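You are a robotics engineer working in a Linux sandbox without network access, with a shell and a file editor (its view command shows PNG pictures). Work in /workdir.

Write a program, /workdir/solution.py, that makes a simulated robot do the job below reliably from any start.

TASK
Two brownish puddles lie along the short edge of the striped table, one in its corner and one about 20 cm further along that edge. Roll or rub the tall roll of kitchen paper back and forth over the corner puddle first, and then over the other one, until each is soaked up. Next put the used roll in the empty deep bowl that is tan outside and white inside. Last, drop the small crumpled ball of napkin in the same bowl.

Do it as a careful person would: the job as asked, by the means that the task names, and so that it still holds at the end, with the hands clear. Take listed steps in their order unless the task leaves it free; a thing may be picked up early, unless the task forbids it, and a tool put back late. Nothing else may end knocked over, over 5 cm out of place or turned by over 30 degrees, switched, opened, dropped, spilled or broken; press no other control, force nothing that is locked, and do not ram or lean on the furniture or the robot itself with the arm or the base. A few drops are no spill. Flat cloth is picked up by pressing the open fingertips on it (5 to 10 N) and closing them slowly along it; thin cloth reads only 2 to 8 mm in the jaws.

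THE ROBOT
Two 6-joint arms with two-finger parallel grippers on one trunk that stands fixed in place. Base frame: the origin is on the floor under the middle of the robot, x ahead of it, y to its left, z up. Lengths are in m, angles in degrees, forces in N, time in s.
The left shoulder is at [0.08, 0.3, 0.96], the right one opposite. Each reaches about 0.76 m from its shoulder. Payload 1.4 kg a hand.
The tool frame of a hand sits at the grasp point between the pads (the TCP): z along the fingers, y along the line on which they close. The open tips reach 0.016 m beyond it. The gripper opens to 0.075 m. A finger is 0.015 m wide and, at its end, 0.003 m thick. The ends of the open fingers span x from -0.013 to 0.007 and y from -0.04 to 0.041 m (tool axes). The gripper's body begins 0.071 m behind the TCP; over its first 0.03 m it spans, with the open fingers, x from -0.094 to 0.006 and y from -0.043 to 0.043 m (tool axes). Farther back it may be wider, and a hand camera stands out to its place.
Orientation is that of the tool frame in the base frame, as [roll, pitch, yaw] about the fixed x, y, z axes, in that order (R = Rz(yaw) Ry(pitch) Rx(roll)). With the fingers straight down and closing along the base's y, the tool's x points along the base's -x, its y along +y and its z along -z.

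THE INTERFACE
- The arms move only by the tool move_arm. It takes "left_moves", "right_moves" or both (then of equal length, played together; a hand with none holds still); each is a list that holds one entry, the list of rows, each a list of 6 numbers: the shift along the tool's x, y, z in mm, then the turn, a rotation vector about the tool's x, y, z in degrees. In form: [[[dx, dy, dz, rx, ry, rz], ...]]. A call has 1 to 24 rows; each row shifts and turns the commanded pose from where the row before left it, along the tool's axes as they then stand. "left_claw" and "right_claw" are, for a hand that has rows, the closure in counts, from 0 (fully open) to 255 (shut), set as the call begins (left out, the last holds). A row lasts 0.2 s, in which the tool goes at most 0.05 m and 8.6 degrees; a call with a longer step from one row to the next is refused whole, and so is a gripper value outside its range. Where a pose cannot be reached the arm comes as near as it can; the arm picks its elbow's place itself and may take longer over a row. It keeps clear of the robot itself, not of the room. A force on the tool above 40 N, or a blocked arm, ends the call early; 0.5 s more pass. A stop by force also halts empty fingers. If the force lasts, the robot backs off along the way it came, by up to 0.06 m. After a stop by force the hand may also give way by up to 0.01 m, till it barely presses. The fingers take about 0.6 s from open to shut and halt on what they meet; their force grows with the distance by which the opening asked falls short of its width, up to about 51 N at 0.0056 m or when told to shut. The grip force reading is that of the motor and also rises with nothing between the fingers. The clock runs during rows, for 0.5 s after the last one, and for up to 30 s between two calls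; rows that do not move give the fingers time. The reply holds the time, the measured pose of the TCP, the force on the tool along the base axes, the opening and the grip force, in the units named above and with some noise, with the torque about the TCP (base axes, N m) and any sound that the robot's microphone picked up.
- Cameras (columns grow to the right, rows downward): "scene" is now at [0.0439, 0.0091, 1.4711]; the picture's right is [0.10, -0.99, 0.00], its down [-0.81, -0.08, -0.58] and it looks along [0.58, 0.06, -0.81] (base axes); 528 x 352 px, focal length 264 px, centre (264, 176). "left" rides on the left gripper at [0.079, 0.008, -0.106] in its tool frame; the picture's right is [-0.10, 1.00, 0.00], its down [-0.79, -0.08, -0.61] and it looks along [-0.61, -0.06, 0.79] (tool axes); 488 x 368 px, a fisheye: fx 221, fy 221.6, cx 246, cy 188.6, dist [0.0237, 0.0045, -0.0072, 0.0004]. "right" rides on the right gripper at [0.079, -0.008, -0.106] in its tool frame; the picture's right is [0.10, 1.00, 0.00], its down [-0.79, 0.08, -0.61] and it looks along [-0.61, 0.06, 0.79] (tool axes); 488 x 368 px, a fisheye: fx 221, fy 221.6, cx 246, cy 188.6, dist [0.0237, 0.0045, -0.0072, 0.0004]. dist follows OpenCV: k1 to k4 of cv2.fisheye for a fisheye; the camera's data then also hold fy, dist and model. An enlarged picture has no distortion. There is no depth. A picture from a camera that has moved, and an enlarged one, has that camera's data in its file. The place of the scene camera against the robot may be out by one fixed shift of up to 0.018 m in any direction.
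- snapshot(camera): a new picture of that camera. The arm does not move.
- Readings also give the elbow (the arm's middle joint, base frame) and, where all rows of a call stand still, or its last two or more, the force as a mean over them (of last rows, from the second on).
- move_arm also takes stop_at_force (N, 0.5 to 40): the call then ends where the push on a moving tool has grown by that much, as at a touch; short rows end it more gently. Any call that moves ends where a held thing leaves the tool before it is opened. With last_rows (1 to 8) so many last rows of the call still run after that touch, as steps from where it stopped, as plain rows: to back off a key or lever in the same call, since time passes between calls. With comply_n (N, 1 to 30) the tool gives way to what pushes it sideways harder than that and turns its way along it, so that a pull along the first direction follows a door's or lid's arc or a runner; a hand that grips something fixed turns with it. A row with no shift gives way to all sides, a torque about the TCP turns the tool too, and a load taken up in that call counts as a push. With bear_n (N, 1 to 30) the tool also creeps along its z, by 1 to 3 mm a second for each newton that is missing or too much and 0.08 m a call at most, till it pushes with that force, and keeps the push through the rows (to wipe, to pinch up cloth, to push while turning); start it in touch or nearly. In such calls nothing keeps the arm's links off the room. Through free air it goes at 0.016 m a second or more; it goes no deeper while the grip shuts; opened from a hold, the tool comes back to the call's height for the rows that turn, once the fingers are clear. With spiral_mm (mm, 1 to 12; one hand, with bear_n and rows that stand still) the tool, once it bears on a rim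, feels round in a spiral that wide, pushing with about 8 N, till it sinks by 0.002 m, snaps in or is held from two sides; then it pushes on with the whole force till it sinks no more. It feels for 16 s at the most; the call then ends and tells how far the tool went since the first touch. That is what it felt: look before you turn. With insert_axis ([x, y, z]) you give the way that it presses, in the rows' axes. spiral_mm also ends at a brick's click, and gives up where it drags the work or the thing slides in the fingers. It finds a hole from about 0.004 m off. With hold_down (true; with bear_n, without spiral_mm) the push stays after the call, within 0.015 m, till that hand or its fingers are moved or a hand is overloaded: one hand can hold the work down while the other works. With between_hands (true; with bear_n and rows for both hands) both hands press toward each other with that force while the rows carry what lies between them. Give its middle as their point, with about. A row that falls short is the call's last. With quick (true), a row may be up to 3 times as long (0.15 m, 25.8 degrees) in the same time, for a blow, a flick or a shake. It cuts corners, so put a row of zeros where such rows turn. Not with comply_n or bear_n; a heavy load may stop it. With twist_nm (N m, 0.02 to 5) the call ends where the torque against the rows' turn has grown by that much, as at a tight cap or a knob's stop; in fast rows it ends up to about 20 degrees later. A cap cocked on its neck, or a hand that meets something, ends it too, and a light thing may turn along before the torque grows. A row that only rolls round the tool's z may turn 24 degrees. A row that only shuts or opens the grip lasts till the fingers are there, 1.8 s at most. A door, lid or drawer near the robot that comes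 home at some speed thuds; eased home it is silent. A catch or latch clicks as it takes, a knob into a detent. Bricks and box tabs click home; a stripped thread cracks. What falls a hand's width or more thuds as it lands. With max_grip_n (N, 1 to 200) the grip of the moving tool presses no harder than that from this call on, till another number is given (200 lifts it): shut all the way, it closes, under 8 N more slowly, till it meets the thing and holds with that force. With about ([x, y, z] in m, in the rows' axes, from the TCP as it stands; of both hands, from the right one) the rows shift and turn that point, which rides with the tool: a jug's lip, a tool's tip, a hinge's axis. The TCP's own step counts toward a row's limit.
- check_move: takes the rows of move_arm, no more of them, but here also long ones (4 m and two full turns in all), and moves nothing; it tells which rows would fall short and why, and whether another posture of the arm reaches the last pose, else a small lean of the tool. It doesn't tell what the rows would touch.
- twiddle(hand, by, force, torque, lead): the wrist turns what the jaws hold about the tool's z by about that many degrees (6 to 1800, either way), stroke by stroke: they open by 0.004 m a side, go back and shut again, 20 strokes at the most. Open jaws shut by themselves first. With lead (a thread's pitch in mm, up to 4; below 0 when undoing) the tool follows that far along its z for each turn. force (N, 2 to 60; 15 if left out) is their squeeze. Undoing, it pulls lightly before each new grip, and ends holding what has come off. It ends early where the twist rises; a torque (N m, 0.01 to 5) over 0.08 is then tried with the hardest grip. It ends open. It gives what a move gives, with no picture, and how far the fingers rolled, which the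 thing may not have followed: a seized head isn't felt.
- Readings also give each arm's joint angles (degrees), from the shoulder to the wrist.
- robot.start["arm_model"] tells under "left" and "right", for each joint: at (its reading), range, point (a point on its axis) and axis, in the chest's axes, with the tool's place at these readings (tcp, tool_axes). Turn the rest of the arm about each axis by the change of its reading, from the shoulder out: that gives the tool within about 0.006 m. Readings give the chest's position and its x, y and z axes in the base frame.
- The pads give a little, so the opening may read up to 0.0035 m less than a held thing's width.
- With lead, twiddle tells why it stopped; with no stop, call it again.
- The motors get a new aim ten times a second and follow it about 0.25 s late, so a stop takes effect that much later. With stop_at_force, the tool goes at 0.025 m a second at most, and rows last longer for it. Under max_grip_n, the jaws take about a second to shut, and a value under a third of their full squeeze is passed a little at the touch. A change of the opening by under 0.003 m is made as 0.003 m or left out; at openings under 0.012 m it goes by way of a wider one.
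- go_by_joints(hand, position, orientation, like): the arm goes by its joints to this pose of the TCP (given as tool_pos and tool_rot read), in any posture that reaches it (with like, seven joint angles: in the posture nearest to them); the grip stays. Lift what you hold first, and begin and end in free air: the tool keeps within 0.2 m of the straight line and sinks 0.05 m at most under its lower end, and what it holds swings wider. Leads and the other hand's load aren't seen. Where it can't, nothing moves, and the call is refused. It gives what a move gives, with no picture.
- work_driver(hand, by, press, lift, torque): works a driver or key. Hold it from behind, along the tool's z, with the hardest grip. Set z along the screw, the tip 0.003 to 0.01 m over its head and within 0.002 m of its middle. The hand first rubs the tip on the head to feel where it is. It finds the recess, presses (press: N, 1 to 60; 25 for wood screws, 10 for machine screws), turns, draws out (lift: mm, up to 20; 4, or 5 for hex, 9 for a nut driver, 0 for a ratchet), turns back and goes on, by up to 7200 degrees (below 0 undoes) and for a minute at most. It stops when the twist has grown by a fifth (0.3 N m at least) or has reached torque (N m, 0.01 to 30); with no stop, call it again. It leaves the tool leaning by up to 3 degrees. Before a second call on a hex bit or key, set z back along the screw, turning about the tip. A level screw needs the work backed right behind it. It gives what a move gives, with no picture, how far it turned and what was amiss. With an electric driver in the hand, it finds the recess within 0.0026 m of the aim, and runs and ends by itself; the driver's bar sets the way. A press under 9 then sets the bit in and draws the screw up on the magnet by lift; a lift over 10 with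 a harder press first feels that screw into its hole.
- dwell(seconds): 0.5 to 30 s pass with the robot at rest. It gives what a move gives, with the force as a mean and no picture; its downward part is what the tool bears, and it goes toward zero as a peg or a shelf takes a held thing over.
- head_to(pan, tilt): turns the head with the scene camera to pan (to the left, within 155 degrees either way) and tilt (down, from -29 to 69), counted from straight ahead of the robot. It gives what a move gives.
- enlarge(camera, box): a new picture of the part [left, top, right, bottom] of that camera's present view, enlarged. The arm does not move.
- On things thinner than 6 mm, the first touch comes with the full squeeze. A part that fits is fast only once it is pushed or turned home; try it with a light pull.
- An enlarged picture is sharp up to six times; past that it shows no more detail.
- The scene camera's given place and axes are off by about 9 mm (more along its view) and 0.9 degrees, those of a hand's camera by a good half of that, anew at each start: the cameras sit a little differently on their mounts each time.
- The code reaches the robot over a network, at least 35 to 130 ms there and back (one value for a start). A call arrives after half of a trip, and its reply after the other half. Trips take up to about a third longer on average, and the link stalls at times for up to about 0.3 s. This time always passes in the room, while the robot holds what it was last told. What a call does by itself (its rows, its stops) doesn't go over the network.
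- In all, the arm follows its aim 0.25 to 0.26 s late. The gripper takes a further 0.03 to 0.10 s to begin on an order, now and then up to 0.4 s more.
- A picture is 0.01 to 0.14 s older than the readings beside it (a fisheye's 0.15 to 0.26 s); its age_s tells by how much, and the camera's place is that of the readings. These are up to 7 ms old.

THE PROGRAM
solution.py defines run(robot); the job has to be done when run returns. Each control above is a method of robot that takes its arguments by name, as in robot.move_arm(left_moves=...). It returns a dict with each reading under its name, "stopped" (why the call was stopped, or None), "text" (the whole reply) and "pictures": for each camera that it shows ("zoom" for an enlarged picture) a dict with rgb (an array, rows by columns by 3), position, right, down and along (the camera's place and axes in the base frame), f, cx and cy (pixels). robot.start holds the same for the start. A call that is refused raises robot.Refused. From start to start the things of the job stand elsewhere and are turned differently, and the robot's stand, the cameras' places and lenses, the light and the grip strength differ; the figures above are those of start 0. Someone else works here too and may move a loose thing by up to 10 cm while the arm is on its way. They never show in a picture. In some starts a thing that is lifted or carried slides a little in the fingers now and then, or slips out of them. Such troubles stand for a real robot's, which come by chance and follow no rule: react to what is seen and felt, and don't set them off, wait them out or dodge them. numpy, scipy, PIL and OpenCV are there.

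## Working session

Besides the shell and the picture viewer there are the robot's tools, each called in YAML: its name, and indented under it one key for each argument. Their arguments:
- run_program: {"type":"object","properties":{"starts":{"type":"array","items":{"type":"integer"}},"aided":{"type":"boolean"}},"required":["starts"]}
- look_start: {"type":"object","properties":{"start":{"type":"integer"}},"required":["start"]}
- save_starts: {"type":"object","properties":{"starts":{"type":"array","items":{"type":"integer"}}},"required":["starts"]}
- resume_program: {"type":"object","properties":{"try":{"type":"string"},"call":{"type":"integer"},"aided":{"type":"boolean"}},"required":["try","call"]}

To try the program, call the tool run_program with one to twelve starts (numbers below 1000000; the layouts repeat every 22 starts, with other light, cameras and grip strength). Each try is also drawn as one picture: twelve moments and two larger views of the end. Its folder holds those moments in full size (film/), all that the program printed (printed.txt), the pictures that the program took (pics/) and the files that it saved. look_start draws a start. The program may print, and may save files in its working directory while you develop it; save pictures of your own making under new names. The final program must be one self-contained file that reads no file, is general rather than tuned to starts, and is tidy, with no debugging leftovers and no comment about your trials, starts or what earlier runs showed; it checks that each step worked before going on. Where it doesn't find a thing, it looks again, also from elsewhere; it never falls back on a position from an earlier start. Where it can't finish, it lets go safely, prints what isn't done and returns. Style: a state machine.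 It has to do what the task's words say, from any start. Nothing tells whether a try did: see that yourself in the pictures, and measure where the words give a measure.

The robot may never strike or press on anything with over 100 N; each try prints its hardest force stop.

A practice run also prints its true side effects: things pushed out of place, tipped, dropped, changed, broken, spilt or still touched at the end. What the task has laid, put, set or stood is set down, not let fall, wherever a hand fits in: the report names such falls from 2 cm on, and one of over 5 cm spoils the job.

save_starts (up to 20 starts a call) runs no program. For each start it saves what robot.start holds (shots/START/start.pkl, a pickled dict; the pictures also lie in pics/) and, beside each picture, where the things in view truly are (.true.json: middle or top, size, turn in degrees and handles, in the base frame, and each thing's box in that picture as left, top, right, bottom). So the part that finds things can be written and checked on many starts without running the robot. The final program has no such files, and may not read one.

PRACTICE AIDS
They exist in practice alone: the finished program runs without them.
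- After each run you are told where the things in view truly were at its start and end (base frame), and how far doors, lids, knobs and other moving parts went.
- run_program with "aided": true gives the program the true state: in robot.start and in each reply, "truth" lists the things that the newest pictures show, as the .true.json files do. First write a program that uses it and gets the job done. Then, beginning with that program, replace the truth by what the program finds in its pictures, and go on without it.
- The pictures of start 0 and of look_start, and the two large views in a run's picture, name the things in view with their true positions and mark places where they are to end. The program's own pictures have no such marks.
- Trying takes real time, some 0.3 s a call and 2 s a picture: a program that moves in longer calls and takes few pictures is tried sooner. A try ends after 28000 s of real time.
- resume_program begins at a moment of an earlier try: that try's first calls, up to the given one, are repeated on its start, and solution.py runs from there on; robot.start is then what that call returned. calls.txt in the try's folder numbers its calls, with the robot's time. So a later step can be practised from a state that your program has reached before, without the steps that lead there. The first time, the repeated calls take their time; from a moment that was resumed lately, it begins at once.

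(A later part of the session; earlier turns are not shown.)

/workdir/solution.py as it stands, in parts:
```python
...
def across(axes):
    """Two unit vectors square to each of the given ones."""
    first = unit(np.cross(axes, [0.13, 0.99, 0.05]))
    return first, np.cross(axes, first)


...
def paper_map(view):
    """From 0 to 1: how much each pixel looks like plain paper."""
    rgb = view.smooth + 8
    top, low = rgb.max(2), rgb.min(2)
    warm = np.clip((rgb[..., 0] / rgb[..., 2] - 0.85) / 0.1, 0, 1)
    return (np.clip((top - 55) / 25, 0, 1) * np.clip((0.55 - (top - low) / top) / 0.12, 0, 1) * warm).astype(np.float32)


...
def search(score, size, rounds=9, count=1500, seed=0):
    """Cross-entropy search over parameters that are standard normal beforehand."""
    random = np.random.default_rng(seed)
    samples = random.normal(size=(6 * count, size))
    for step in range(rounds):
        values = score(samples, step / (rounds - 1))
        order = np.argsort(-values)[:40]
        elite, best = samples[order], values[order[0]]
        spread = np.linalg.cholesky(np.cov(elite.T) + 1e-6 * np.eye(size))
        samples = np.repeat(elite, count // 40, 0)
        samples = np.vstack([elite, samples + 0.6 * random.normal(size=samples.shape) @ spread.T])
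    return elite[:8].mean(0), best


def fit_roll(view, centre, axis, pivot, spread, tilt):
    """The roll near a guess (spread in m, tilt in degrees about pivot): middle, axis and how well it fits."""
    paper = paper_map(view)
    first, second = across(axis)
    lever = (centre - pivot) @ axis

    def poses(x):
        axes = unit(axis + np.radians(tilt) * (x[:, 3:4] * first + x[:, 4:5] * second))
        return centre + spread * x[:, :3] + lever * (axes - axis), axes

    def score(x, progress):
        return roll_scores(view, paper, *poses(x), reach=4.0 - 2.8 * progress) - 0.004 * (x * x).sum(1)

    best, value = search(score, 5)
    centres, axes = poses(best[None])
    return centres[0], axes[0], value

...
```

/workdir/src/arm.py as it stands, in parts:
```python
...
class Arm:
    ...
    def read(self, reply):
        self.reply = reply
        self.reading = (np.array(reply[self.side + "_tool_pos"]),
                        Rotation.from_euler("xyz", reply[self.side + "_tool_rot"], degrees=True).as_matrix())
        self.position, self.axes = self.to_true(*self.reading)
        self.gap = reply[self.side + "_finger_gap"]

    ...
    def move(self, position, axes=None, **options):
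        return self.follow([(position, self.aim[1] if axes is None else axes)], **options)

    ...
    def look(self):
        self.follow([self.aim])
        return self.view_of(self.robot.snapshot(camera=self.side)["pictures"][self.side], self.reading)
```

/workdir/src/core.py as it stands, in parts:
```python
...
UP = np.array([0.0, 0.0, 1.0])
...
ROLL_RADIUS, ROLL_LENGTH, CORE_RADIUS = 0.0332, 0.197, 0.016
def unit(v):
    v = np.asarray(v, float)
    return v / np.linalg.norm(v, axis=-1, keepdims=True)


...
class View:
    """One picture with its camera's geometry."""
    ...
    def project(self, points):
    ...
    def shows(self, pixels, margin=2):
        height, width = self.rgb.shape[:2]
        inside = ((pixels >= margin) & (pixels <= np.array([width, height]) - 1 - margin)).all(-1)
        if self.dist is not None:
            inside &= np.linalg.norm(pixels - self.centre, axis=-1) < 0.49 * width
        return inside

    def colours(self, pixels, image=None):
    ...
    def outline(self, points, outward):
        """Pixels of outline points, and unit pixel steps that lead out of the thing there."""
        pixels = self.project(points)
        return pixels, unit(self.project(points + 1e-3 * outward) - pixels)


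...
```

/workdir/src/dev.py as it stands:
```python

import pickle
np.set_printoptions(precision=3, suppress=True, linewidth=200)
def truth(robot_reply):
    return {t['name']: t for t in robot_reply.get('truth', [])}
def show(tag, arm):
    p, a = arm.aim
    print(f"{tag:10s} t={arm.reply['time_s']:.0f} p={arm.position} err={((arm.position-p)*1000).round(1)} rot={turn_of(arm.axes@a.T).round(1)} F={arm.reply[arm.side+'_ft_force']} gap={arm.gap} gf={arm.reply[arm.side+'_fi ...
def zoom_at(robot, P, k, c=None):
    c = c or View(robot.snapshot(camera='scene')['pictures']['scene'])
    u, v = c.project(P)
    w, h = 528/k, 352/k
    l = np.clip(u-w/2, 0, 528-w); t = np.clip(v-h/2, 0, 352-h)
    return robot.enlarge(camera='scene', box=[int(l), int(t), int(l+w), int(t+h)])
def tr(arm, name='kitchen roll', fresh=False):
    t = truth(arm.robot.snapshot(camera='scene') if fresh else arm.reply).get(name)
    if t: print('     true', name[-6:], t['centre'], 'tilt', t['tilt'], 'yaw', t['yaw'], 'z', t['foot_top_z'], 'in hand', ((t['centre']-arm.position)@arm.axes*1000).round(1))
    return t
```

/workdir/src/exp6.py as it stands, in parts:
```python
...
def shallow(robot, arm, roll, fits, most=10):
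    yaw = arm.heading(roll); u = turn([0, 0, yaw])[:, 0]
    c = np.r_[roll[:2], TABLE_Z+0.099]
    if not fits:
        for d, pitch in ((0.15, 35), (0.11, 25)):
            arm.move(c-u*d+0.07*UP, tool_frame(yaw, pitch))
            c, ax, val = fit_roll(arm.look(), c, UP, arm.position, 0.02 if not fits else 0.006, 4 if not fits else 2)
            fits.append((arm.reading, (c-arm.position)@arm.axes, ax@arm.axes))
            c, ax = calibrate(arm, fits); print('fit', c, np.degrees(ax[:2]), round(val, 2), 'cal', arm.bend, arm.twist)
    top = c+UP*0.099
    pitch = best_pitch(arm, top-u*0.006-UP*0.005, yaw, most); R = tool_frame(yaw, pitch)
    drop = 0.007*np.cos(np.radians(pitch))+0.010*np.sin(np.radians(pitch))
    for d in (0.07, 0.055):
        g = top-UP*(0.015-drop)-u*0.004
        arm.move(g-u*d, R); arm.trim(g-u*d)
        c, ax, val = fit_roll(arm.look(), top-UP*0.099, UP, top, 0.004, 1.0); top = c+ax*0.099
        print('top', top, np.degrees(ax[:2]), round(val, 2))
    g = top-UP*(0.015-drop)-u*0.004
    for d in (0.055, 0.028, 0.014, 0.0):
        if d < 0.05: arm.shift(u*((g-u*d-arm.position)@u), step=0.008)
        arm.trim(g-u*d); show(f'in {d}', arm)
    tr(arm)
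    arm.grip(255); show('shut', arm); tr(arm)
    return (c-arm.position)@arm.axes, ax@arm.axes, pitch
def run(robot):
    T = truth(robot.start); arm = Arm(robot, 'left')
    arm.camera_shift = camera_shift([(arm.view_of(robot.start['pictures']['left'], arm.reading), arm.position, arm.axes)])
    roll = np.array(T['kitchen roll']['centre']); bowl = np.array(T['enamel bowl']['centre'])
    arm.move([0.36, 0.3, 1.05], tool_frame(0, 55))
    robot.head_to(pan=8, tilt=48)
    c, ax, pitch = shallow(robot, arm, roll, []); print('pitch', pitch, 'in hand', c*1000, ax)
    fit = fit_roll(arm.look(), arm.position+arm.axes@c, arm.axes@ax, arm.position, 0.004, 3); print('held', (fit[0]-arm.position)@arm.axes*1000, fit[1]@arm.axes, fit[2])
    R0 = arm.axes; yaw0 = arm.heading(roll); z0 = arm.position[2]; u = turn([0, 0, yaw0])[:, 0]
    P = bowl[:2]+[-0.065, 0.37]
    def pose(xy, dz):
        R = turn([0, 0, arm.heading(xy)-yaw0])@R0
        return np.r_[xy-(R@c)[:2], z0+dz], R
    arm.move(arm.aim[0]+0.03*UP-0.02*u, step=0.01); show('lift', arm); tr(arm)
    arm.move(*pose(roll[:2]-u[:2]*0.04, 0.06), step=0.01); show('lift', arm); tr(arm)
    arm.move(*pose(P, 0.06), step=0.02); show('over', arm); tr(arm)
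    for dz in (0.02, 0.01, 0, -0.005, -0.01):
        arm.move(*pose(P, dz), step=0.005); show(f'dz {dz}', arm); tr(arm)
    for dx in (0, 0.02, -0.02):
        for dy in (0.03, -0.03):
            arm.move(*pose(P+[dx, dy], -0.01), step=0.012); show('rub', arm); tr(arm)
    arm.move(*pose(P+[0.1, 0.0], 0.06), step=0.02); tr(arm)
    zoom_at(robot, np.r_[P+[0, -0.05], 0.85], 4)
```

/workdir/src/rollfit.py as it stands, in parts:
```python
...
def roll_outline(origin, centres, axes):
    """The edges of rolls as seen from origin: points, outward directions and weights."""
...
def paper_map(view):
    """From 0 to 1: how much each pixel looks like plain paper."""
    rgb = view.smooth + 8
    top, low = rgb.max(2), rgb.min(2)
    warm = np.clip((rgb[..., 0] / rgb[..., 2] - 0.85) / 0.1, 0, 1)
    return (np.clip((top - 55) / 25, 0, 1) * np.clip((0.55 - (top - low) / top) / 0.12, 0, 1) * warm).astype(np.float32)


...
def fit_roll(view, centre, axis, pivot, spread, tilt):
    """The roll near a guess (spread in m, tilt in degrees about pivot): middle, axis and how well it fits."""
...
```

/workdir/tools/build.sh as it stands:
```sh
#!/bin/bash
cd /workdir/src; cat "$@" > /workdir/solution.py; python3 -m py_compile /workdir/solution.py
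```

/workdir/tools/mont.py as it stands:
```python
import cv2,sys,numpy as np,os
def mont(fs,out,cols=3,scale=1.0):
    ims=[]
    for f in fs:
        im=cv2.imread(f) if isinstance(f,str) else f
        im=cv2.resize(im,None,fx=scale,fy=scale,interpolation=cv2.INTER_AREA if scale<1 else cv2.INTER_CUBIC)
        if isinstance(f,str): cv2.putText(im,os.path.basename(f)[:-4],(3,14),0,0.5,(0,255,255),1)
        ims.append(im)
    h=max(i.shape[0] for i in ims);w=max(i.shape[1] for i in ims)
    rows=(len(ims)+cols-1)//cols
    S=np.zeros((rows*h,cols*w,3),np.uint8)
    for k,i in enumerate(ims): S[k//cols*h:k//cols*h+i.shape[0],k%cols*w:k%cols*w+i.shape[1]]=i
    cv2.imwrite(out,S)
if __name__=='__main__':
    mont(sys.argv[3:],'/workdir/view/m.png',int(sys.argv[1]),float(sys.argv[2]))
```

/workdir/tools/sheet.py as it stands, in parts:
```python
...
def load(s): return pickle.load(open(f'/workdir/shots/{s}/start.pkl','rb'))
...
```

View /workdir/view/m.png

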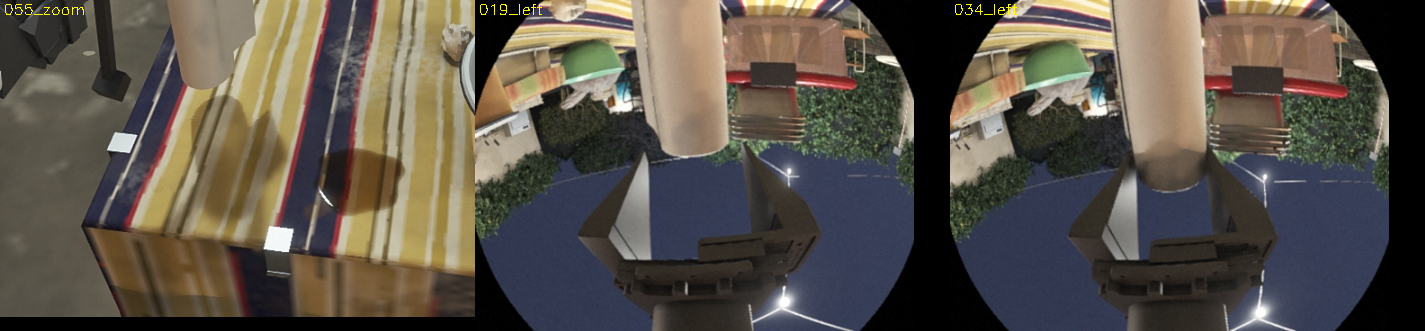

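```bash
cd /workdir; cat > tools/lib.py <<'E'
import sys,time,pickle,json,glob,os;sys.path.insert(0,'/workdir/tools')
from mont import mont
import numpy as np,cv2
def src(*names): return ''.join(open(f'/workdir/src/{n}.py').read() for n in names)
def pic(path):
    d=json.load(open(path[:-4]+'.json'));d['rgb']=cv2.imread(path)[:,:,::-1].copy();return d
def bgr(v): return np.clip(v.rgb,0,255)[:,:,::-1].astype(np.uint8).copy()
def dots(im,px,c=(0,255,0),r=1):
    for u in np.reshape(px,(-1,2)):
        if np.all(np.abs(u)<5000): cv2.circle(im,(int(u[0]*16),int(u[1]*16)),int(16*r),c,-1,cv2.LINE_AA,4)
    return im
np.set_printoptions(precision=2,suppress=True,linewidth=200)
E
cat runs/013_start1/pics/019_left.json; echo; python3 - <<'E'
import sys;sys.path.insert(0,'/workdir/tools')
from lib import *
exec(src('core','arm','rollfit'))
ims=[]
for f in sorted(glob.glob('/workdir/runs/013_start1/pics/*left.png'))[1:5]:
    v=View(pic(f));ims+= [bgr(v)[:260,100:400]]
for f in sorted(glob.glob('/workdir/runs/013_start1/pics/*left.png'))[1:5]:
    v=View(pic(f));ims+= [cv2.cvtColor((paper_map(v)*255).astype(np.uint8),cv2.COLOR_GRAY2BGR)[:260,100:400]]
print(v.smooth[60:170:25,200:280:12].round().astype(int).tolist())
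mont(ims,'/workdir/view/m.png',4,1.2)
E
```

```text
{"position": [0.5444, 0.1606, 0.9717], "right": [0.3005, 0.9528, 0.0424], "down": [-0.393, 0.0832, 0.9158], "along": [0.869, -0.2919, 0.3994], "f": 221.0, "cx": 246.0, "cy": 188.6, "fy": 221.6, "dist": [0.0237, 0.0045, -0.0072, 0.0004], "model": "fisheye", "age_s": 0.162}
[[[195, 177, 155], [183, 162, 140], [173, 147, 125], [175, 145, 119], [186, 152, 121], [190, 159, 127], [213, 190, 163]], [[189, 171, 150], [186, 165, 144], [172, 148, 126], [168, 139, 115], [179, 145, 115], [188, 156, 123], [203, 179, 151]], [[168, 154, 136], [188, 169, 148], [176, 152, 130], [169, 142, 118], [161, 131, 107], [172, 140, 112], [196, 171, 144]], [[172, 159, 142], [191, 173, 153], [172, 151, 131], [144, 124, 108], [139, 116, 98], [153, 127, 102], [176, 154, 129]], [[52, 54, 60], [182, 167, 147], [159, 143, 128], [149, 131, 115], [144, 122, 101], [151, 125, 102], [175, 150, 125]]]
```

View /workdir/view/m.png

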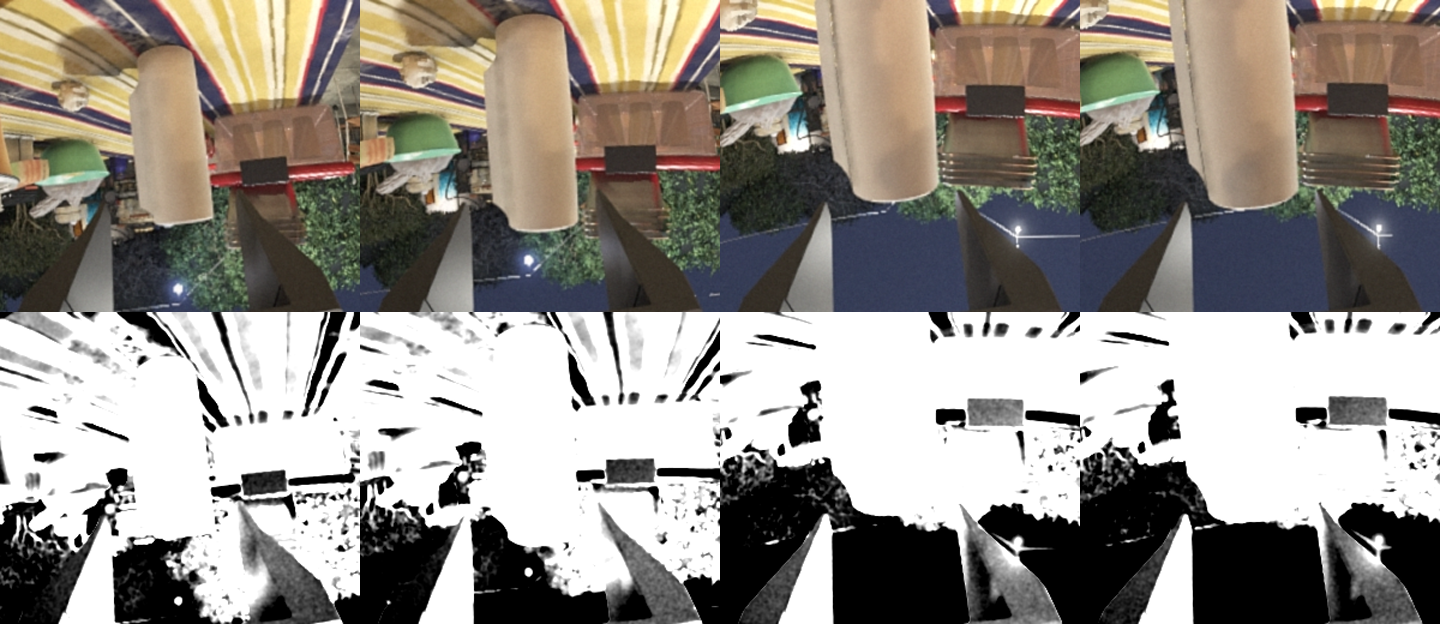

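```bash
cd /workdir; python3 - <<'E'
import sys;sys.path.insert(0,'/workdir/tools')
from lib import *
exec(src('core','arm','rollfit'))
ims=[]
for f in sorted(glob.glob('/workdir/runs/013_start1/pics/*left.png'))[1:6]:
    v=View(pic(f));c,ax,val=fit_roll(v,np.array([.72,.1,.925]),UP,np.array([.72,.1,1.0]),0.012,4)
    print(c*1000,np.degrees(ax[:2]),val,(c+ax*0.099)*1000)
    im=cv2.resize(bgr(v),None,fx=2,fy=2,interpolation=cv2.INTER_CUBIC)
    ims.append(dots(im,2*v.project(roll_outline(v.origin,c[None],ax[None])[0][0])+.5,r=1.5)[:460,340:640])
mont(ims,'/workdir/view/m.png',5,1)
E
```

```text
[709.42 100.89 923.15] [-0.06  2.39] 0.23237247861525873 [ 709.32  105.03 1022.06]
[717.25 100.52 923.68] [0.12 2.37] 0.265180370740326 [ 717.47  104.62 1022.6 ]
[725.33  96.89 927.87] [1.14 2.26] 0.13138722526442 [ 727.31  100.8  1026.77]
[729.45  94.43 930.56] [-0.64  2.86] 0.17110181825307377 [ 728.35   99.38 1029.43]
[756.09  84.38 918.84] [2.99 2.48] 0.12640611094911391 [ 761.25   88.66 1017.62]
```

View /workdir/view/m.png

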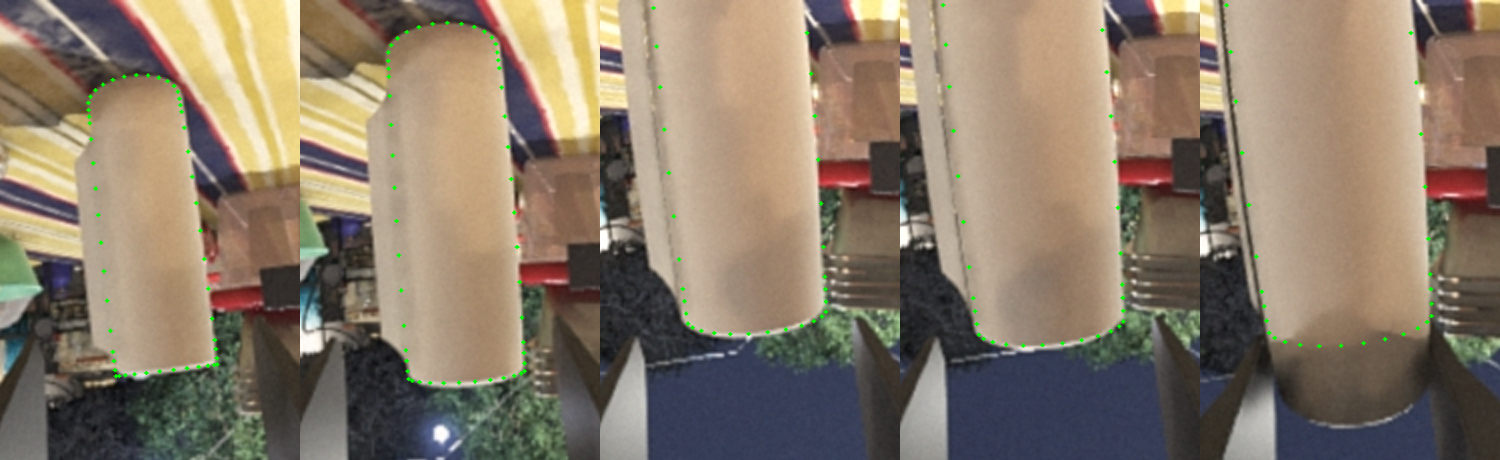

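```bash
cd /workdir; cat > src/rollfit.py <<'E'


def across(axes):
    """Two unit vectors square to each of the given ones."""
    first = unit(np.cross(axes, [0.13, 0.99, 0.05]))
    return first, np.cross(axes, first)


def dot(a, b):
    return np.einsum("...i,...i->...", a, b)


def saturate(value, knee):
    return value / (value + knee)


def contrast(a, b):
    difference = a - b
    return np.sqrt(dot(difference, difference)) / (np.maximum(a, b) @ np.full(3, 1 / 3, np.float32) + 25)


def body_outline(eye):
    """A roll's edges as seen from eye (in the roll's frame, z along it): points and outward directions."""
    distance = np.maximum(np.hypot(eye[..., 0], eye[..., 1]), 1.05 * ROLL_RADIUS)
    facing, graze = np.arctan2(eye[..., 1], eye[..., 0]), np.arccos(ROLL_RADIUS / distance)
    along = np.array([0.08, 0.25, 0.42, 0.58, 0.72, 0.82, 0.87, 0.91, 0.95])
    along = np.r_[-along, along] * ROLL_LENGTH / 2
    steps = np.linspace(-0.93, 0.93, 14)
    points, outward = [], []
    for sign in (-1, 1):
        angle = facing + sign * graze + 0 * along
        normal = np.stack([np.cos(angle), np.sin(angle), 0 * angle], -1)
        points.append(ROLL_RADIUS * normal + along[:, None] * UP)
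        outward.append(normal)
    for sign in (-1, 1):
        face_shown = sign * eye[..., 2] > ROLL_LENGTH / 2
        angle = facing + np.where(face_shown, np.pi + steps * (np.pi - graze), steps * graze)
        normal = np.stack([np.cos(angle), np.sin(angle), 0 * angle], -1)
        rim = (ROLL_RADIUS - 0.001) * normal + sign * UP * ROLL_LENGTH / 2
        square = unit(np.cross(np.cross(UP, normal), rim - eye))
        points.append(rim)
        outward.append(square * np.sign(dot(square, normal + sign * UP))[..., None])
    return np.concatenate(points, 1), np.concatenate(outward, 1)


def roll_outline(origin, centres, frames):
    """Edges of rolls with their loose sheets: points, outward directions and which stand against the room."""
    eye = np.einsum("ni,nij->nj", origin - centres, frames)[:, None]
    body, body_out = body_outline(eye)
    rays = body - eye
    with np.errstate(divide="ignore", invalid="ignore"):
        crossing = eye + rays * ((FLAP_OUT - eye[..., :1]) / rays[..., :1])
    body_free = ~((np.abs(crossing[..., 1] - FLAP_WIDTH / 2) < FLAP_WIDTH / 2 + 0.008)
                  & (np.abs(crossing[..., 2] - 0.004) < FLAP_LENGTH / 2 + 0.002))
    ends = [[FLAP_OUT, FLAP_WIDTH * y, 0.004 + z * FLAP_LENGTH / 2] for z in (-1, 1) for y in (0.45, 0.65, 0.85)]
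    flap = np.array(ends + [[FLAP_OUT, FLAP_WIDTH, 0.004 + z * FLAP_LENGTH / 2] for z in np.linspace(-0.9, 0.9, 8)])
    flap_out = np.array([[0, 0, -1.0]] * 3 + [[0, 0, 1.0]] * 3 + [[0, 1.0, 0]] * 8)
    rays = flap - eye
    square = unit(np.cross(np.cross(flap_out, [1.0, 0, 0]), rays))
    flap_out = square * np.sign(dot(square, flap_out) + 1e-9)[..., None]
    level = np.maximum(dot(rays[..., :2], rays[..., :2]), 1e-9)
    nearest = eye - rays * (dot(eye[..., :2], rays[..., :2]) / level)[..., None]
    chord = np.sqrt(np.maximum((ROLL_RADIUS + 0.002) ** 2 - dot(nearest[..., :2], nearest[..., :2]), 0) / level)
    flap_free = (chord == 0) | (np.abs(nearest[..., 2]) - chord * np.abs(rays[..., 2]) > ROLL_LENGTH / 2)
    back = frames.transpose(0, 2, 1)
    return (centres[:, None] + np.concatenate([body, flap + 0 * eye], 1) @ back,
            np.concatenate([body_out, flap_out], 1) @ back, np.concatenate([body_free, flap_free], 1))


def paper_map(view):
    """From 0 to 1: how much each pixel looks like plain paper."""
    rgb = view.smooth + 8
    top, low = rgb.max(2), rgb.min(2)
    pale = np.clip((top - 45) / 25, 0, 1) * np.clip((0.55 - (top - low) / top) / 0.12, 0, 1)
    return (pale * np.clip((rgb[..., 0] / rgb[..., 2] - 0.85) / 0.1, 0, 1)).astype(np.float32)


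def roll_edges(view, paper, centres, frames, reach):
    """For each edge point of each roll: how well the picture bears it out, and whether it counts."""
    points, outward, free = roll_outline(view.origin, centres, frames)
    pixels, out = view.outline(points, outward)
    outside, inside, deep, deeper = (view.colours(pixels + k * out) for k in (reach, -reach, -reach - 3, -2 * reach - 5))
    is_paper = view.colours(pixels - (reach + 1) * out, paper)
    edge = saturate(contrast(inside, outside), 0.25) * is_paper - saturate(contrast(deep, deeper), 0.25)
    return edge + 0.15 * (is_paper - 1) - 0.05, free & view.shows(pixels)


def search(score, size, rounds=9, count=1000, seed=0):
    """Cross-entropy search over parameters that are standard normal beforehand."""
    random = np.random.default_rng(seed)
    samples = random.normal(size=(6 * count, size))
    for step in range(rounds):
        values = score(samples, step / (rounds - 1))
        elite = samples[np.argsort(-values)[:40]]
        spread = np.linalg.cholesky(np.cov(elite.T) + 1e-6 * np.eye(size))
        samples = np.repeat(elite, count // 40, 0)
        samples = np.vstack([elite, samples + 0.6 * random.normal(size=samples.shape) @ spread.T])
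    return elite[0]


def fit_roll(view, centre, axis, pivot, spread, tilt):
    """The roll near a guess (spread in m, tilt in degrees about pivot): middle, axis and how well it fits."""
    paper = paper_map(view)
    first, second = across(axis)
    lever = (centre - pivot) @ axis

    def poses(x):
        axes = unit(axis + np.radians(tilt) * (x[:, 3:4] * first + x[:, 4:5] * second))
        side = x[:, 5:6] * first + x[:, 6:7] * second
        side = unit(side - axes * dot(axes, side)[:, None])
        return centre + spread * x[:, :3] + lever * (axes - axis), np.stack([side, np.cross(axes, side), axes], -1)

    def score(x, progress):
        x[:, 5:] = unit(x[:, 5:])
        edges, counted = roll_edges(view, paper, *poses(x), reach=4.0 - 2.7 * progress)
        return (edges * counted).sum(1) / 60 - 0.005 * dot(x[:, :5], x[:, :5])

    centres, frames = poses(search(score, 7)[None])
    edges, counted = roll_edges(view, paper, centres, frames, 1.5)
    fit_roll.last = centres, frames  # DEBUG
    return centres[0], frames[0, :, 2], float((edges * counted).sum() / max(counted.sum(), 25))
E
sed -i 's/^ROLL_RADIUS, ROLL_LENGTH, CORE_RADIUS = .*/ROLL_RADIUS, ROLL_LENGTH, CORE_RADIUS = 0.0335, 0.198, 0.016\nFLAP_OUT, FLAP_WIDTH, FLAP_LENGTH = 0.0345, 0.056, 0.152/' src/core.py
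cat > tools/t9.py <<'E'
from lib import *
exec(src('core','arm','rollfit'))
def draw(v,k=2):
    im=cv2.resize(bgr(v),None,fx=k,fy=k,interpolation=cv2.INTER_CUBIC)
    P,_,free=roll_outline(v.origin,*fit_roll.last);px=k*(v.project(P)+.5)-.5
    dots(im,px[free],r=1.5);dots(im,px[~free],(0,0,255),r=1);return im
ims=[]
for f in sorted(glob.glob('/workdir/runs/013_start1/pics/*left.png'))[1:6]:
    v=View(pic(f));t=time.time();g=np.array([.72,.097,.925]) if len(ims)<4 else np.array([.728,.094,.93])
    c,ax,val=fit_roll(v,g,UP,np.array([.72,.1,1.0]),0.008,3)
    print(c*1000,np.degrees(ax[:2]),round(val,2),(c+ax*0.099)*1000,time.time()-t)
    ims.append(draw(v)[:460,340:640])
for s in (0,5,7,9,10):
    D=pickle.load(open(f'/workdir/runs/006_start{s}/data.pkl','rb'));v=View(D['roll']);c0=np.array(D['truth']['kitchen roll']['centre'])
    c,ax,val=fit_roll(v,c0,UP,c0,0.012,.7);print(s,(c-c0)*1000,round(val,2));ims.append(draw(v,1.3)[:460,200:500])
mont(ims,'/workdir/view/m.png',5,1)
E
cd tools; python3 t9.py
```

```text
[713.68 100.03 923.1 ] [1.91 1.51] 0.4 [ 716.98  102.64 1022.01] 0.8149890899658203
[716.24 100.55 924.7 ] [2.   1.64] 0.43 [ 719.7   103.38 1023.6 ] 0.7098915576934814
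[721.18  97.01 927.66] [2.07 1.52] 0.48 [ 724.75   99.63 1026.56] 0.791919469833374
[720.89  96.85 929.21] [2.58 1.82] 0.49 [ 725.36   99.99 1028.06] 0.8168423175811768
[755.99  84.78 919.19] [1.78 2.4 ] 0.35 [ 759.06   88.92 1018.05] 0.7252001762390137
0 [-16.73   6.72  10.32] 0.4
5 [-14.65   7.87  21.28] 0.41
7 [  5.93 -10.09  -6.34] 0.43
9 [  8.39 -13.45 -14.57] 0.41
10 [-7.21 -5.08 -1.66] 0.45
```

View /workdir/view/m.png

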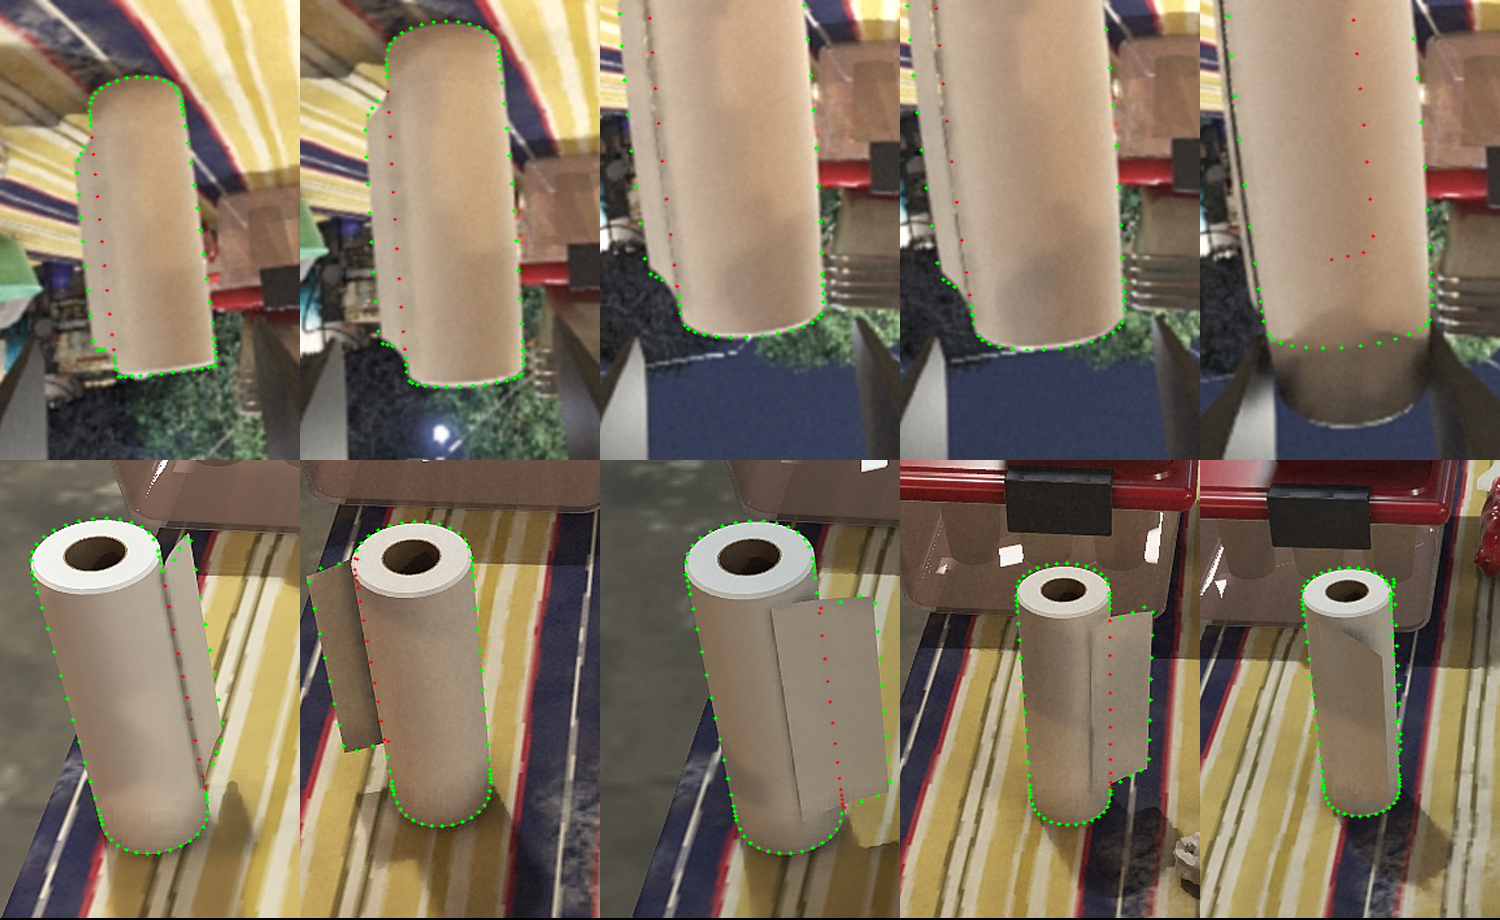

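```bash
cd /workdir; cat >> src/dev.py <<'E'
import builtins
_log = open('log.txt', 'w')
def print(*a, **k):
    builtins.print(*a, **k, file=_log, flush=True)
E
python3 - <<'E'
s=open('/workdir/src/exp6.py').read()
s=s.replace("0.015-drop","0.0135-drop")
s=s.replace("    fit = fit_roll(arm.look(), arm.position+arm.axes@c, arm.axes@ax, arm.position, 0.004, 3); print('held', (fit[0]-arm.position)@arm.axes*1000, fit[1]@arm.axes, fit[2])\n","    arm.look()\n")
s=s.replace("for dz in (0.02, 0.01, 0, -0.005, -0.01):","for dz in (0.01, -0.01):").replace("step=0.012); show('rub', arm); tr(arm)","step=0.012)\n        show('rub', arm); tr(arm)")
s=s.replace("    arm.move(*pose(P+[0.1, 0.0], 0.06), step=0.02); tr(arm)\n","""    arm.move(*pose(P+[0.0, 0.0], 0.03), step=0.02); tr(arm)
    arm.move(*pose(P+[0.0, -0.1], 0.05), step=0.02); tr(arm)
    for k in range(4): arm.move(*pose(P+[0.0, -0.1+0.03*(k%2)], 0.05), step=0.004); tr(arm)
""")
open('/workdir/src/exp6.py','w').write(s)
E
tools/build.sh core.py arm.py rollfit.py dev.py exp6.py
```

```text
(no output)
```

run_program:
  starts: [9,11,17,24]
  aided: true

```text
start 9: the program ran to its end; ended at 64 s after 50 calls; force stops 0; side effects: kitchen roll is still touched; picture: runs/014_start9/film.png
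truly, at the start (base frame, m): kitchen roll middle [0.78, 0.105, 0.949], turned -36.0 degrees; enamel bowl middle [0.59, -0.18, 0.915], turned -90.0 degrees; crumpled napkin middle [0.698, -0.006, 0.87], turned -132.0 degrees; dough crate middle [0.675, -0.445, 0.896], turned -86.0 degrees; dough crate lid middle [0.675, -0.445, 0.945], turned -86.0 degrees; striped cloth middle [0.678, -0.44, 0.946], its own corners [[0.447, -0.287, 0.933], [0.483, -0.62, 0.925], [0.893, -0.589, 0.928], [0.864, -0.273, 0.908]], 92% lying open
truly, at the end (base frame, m): kitchen roll middle [0.531, 0.113, 0.991], turned -46.0 degrees; enamel bowl middle [0.59, -0.18, 0.915], turned -90.0 degrees; crumpled napkin middle [0.698, -0.006, 0.87], turned -132.0 degrees; dough crate middle [0.675, -0.445, 0.896], turned -86.0 degrees; dough crate lid middle [0.675, -0.445, 0.945], turned -86.0 degrees; striped cloth middle [0.678, -0.44, 0.946], its own corners [[0.447, -0.287, 0.933], [0.483, -0.62, 0.925], [0.893, -0.589, 0.928], [0.864, -0.273, 0.908]], 92% lying open
truly, parts that move: red storage box latch turns from 0 (shut) to 80 (open) degrees: -0 at the start, -0 to -0 on the way, -0 at the end; red storage box lid turns from 0 (shut) to 110 (open) degrees: -0 at the start, -0 to -0 on the way, -0 at the end

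start 11: the program ran to its end; ended at 59 s after 48 calls; force stops 0; side effects: kitchen roll is still touched; picture: runs/014_start11/film.png
truly, at the start (base frame, m): kitchen roll middle [0.795, 0.103, 0.949], turned 114.0 degrees; enamel bowl middle [0.59, -0.23, 0.915], turned -90.0 degrees; crumpled napkin middle [0.76, -0.161, 0.87], turned -115.0 degrees; dough crate middle [0.675, -0.495, 0.896], turned -86.0 degrees; dough crate lid middle [0.675, -0.495, 0.945], turned -86.0 degrees; striped cloth middle [0.678, -0.49, 0.946], its own corners [[0.447, -0.337, 0.933], [0.483, -0.67, 0.925], [0.893, -0.639, 0.928], [0.864, -0.323, 0.908]], 92% lying open
truly, at the end (base frame, m): kitchen roll middle [0.517, 0.07, 0.988], turned 101.0 degrees; enamel bowl middle [0.59, -0.23, 0.915], turned -90.0 degrees; crumpled napkin middle [0.76, -0.161, 0.87], turned -115.0 degrees; dough crate middle [0.675, -0.495, 0.896], turned -86.0 degrees; dough crate lid middle [0.675, -0.495, 0.945], turned -86.0 degrees; striped cloth middle [0.678, -0.49, 0.946], its own corners [[0.447, -0.337, 0.933], [0.483, -0.67, 0.925], [0.893, -0.639, 0.928], [0.864, -0.323, 0.908]], 92% lying open
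truly, parts that move: red storage box latch turns from 0 (shut) to 80 (open) degrees: -0 at the start, -0 to -0 on the way, -0 at the end; red storage box lid turns from 0 (shut) to 110 (open) degrees: -0 at the start, -0 to -0 on the way, -0 at the end

start 17: the program ran to its end; ended at 62 s after 51 calls; force stops 0; side effects: kitchen roll is still touched; picture: runs/014_start17/film.png
truly, at the start (base frame, m): kitchen roll middle [0.709, -0.011, 0.949], turned 28.0 degrees; enamel bowl middle [0.54, -0.23, 0.915], turned -90.0 degrees; crumpled napkin middle [0.692, -0.106, 0.87], turned -149.0 degrees; dough crate middle [0.625, -0.495, 0.896], turned -86.0 degrees; dough crate lid middle [0.625, -0.495, 0.945], turned -86.0 degrees; striped cloth middle [0.628, -0.49, 0.946], its own corners [[0.397, -0.337, 0.933], [0.433, -0.67, 0.925], [0.843, -0.639, 0.928], [0.814, -0.323, 0.907]], 92% lying open
truly, at the end (base frame, m): kitchen roll middle [0.465, 0.069, 0.99], turned 25.0 degrees; enamel bowl middle [0.54, -0.23, 0.915], turned -90.0 degrees; crumpled napkin middle [0.692, -0.106, 0.87], turned -149.0 degrees; dough crate middle [0.625, -0.495, 0.896], turned -86.0 degrees; dough crate lid middle [0.625, -0.495, 0.945], turned -86.0 degrees; striped cloth middle [0.628, -0.49, 0.946], its own corners [[0.397, -0.337, 0.933], [0.433, -0.67, 0.925], [0.843, -0.639, 0.928], [0.814, -0.323, 0.907]], 92% lying open
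truly, parts that move: red storage box latch turns from 0 (shut) to 80 (open) degrees: -0 at the start, -0 to -0 on the way, -0 at the end; red storage box lid turns from 0 (shut) to 110 (open) degrees: -0 at the start, -0 to -0 on the way, -0 at the end

start 24: the program ran to its end; ended at 61 s after 48 calls; force stops 0; side effects: kitchen roll is still touched; picture: runs/014_start24/film.png
truly, at the start (base frame, m): kitchen roll middle [0.733, 0.137, 0.949], turned 65.0 degrees; enamel bowl middle [0.54, -0.18, 0.915], turned -90.0 degrees; crumpled napkin middle [0.639, 0.122, 0.87], turned -43.0 degrees; dough crate middle [0.625, -0.445, 0.896], turned -86.0 degrees; dough crate lid middle [0.625, -0.445, 0.945], turned -86.0 degrees; striped cloth middle [0.628, -0.44, 0.946], its own corners [[0.397, -0.287, 0.933], [0.433, -0.62, 0.925], [0.843, -0.589, 0.928], [0.814, -0.273, 0.908]], 92% lying open
truly, at the end (base frame, m): kitchen roll middle [0.467, 0.118, 0.986], turned 43.0 degrees; enamel bowl middle [0.54, -0.18, 0.915], turned -90.0 degrees; crumpled napkin middle [0.639, 0.122, 0.87], turned -43.0 degrees; dough crate middle [0.625, -0.445, 0.896], turned -86.0 degrees; dough crate lid middle [0.625, -0.445, 0.945], turned -86.0 degrees; striped cloth middle [0.628, -0.44, 0.946], its own corners [[0.397, -0.287, 0.933], [0.433, -0.62, 0.925], [0.843, -0.589, 0.928], [0.814, -0.273, 0.908]], 92% lying open
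truly, parts that move: red storage box latch turns from 0 (shut) to 80 (open) degrees: -0 at the start, -0 to -0 on the way, -0 at the end; red storage box lid turns from 0 (shut) to 110 (open) degrees: -0 at the start, -0 to -0 on the way, -0 at the end
```

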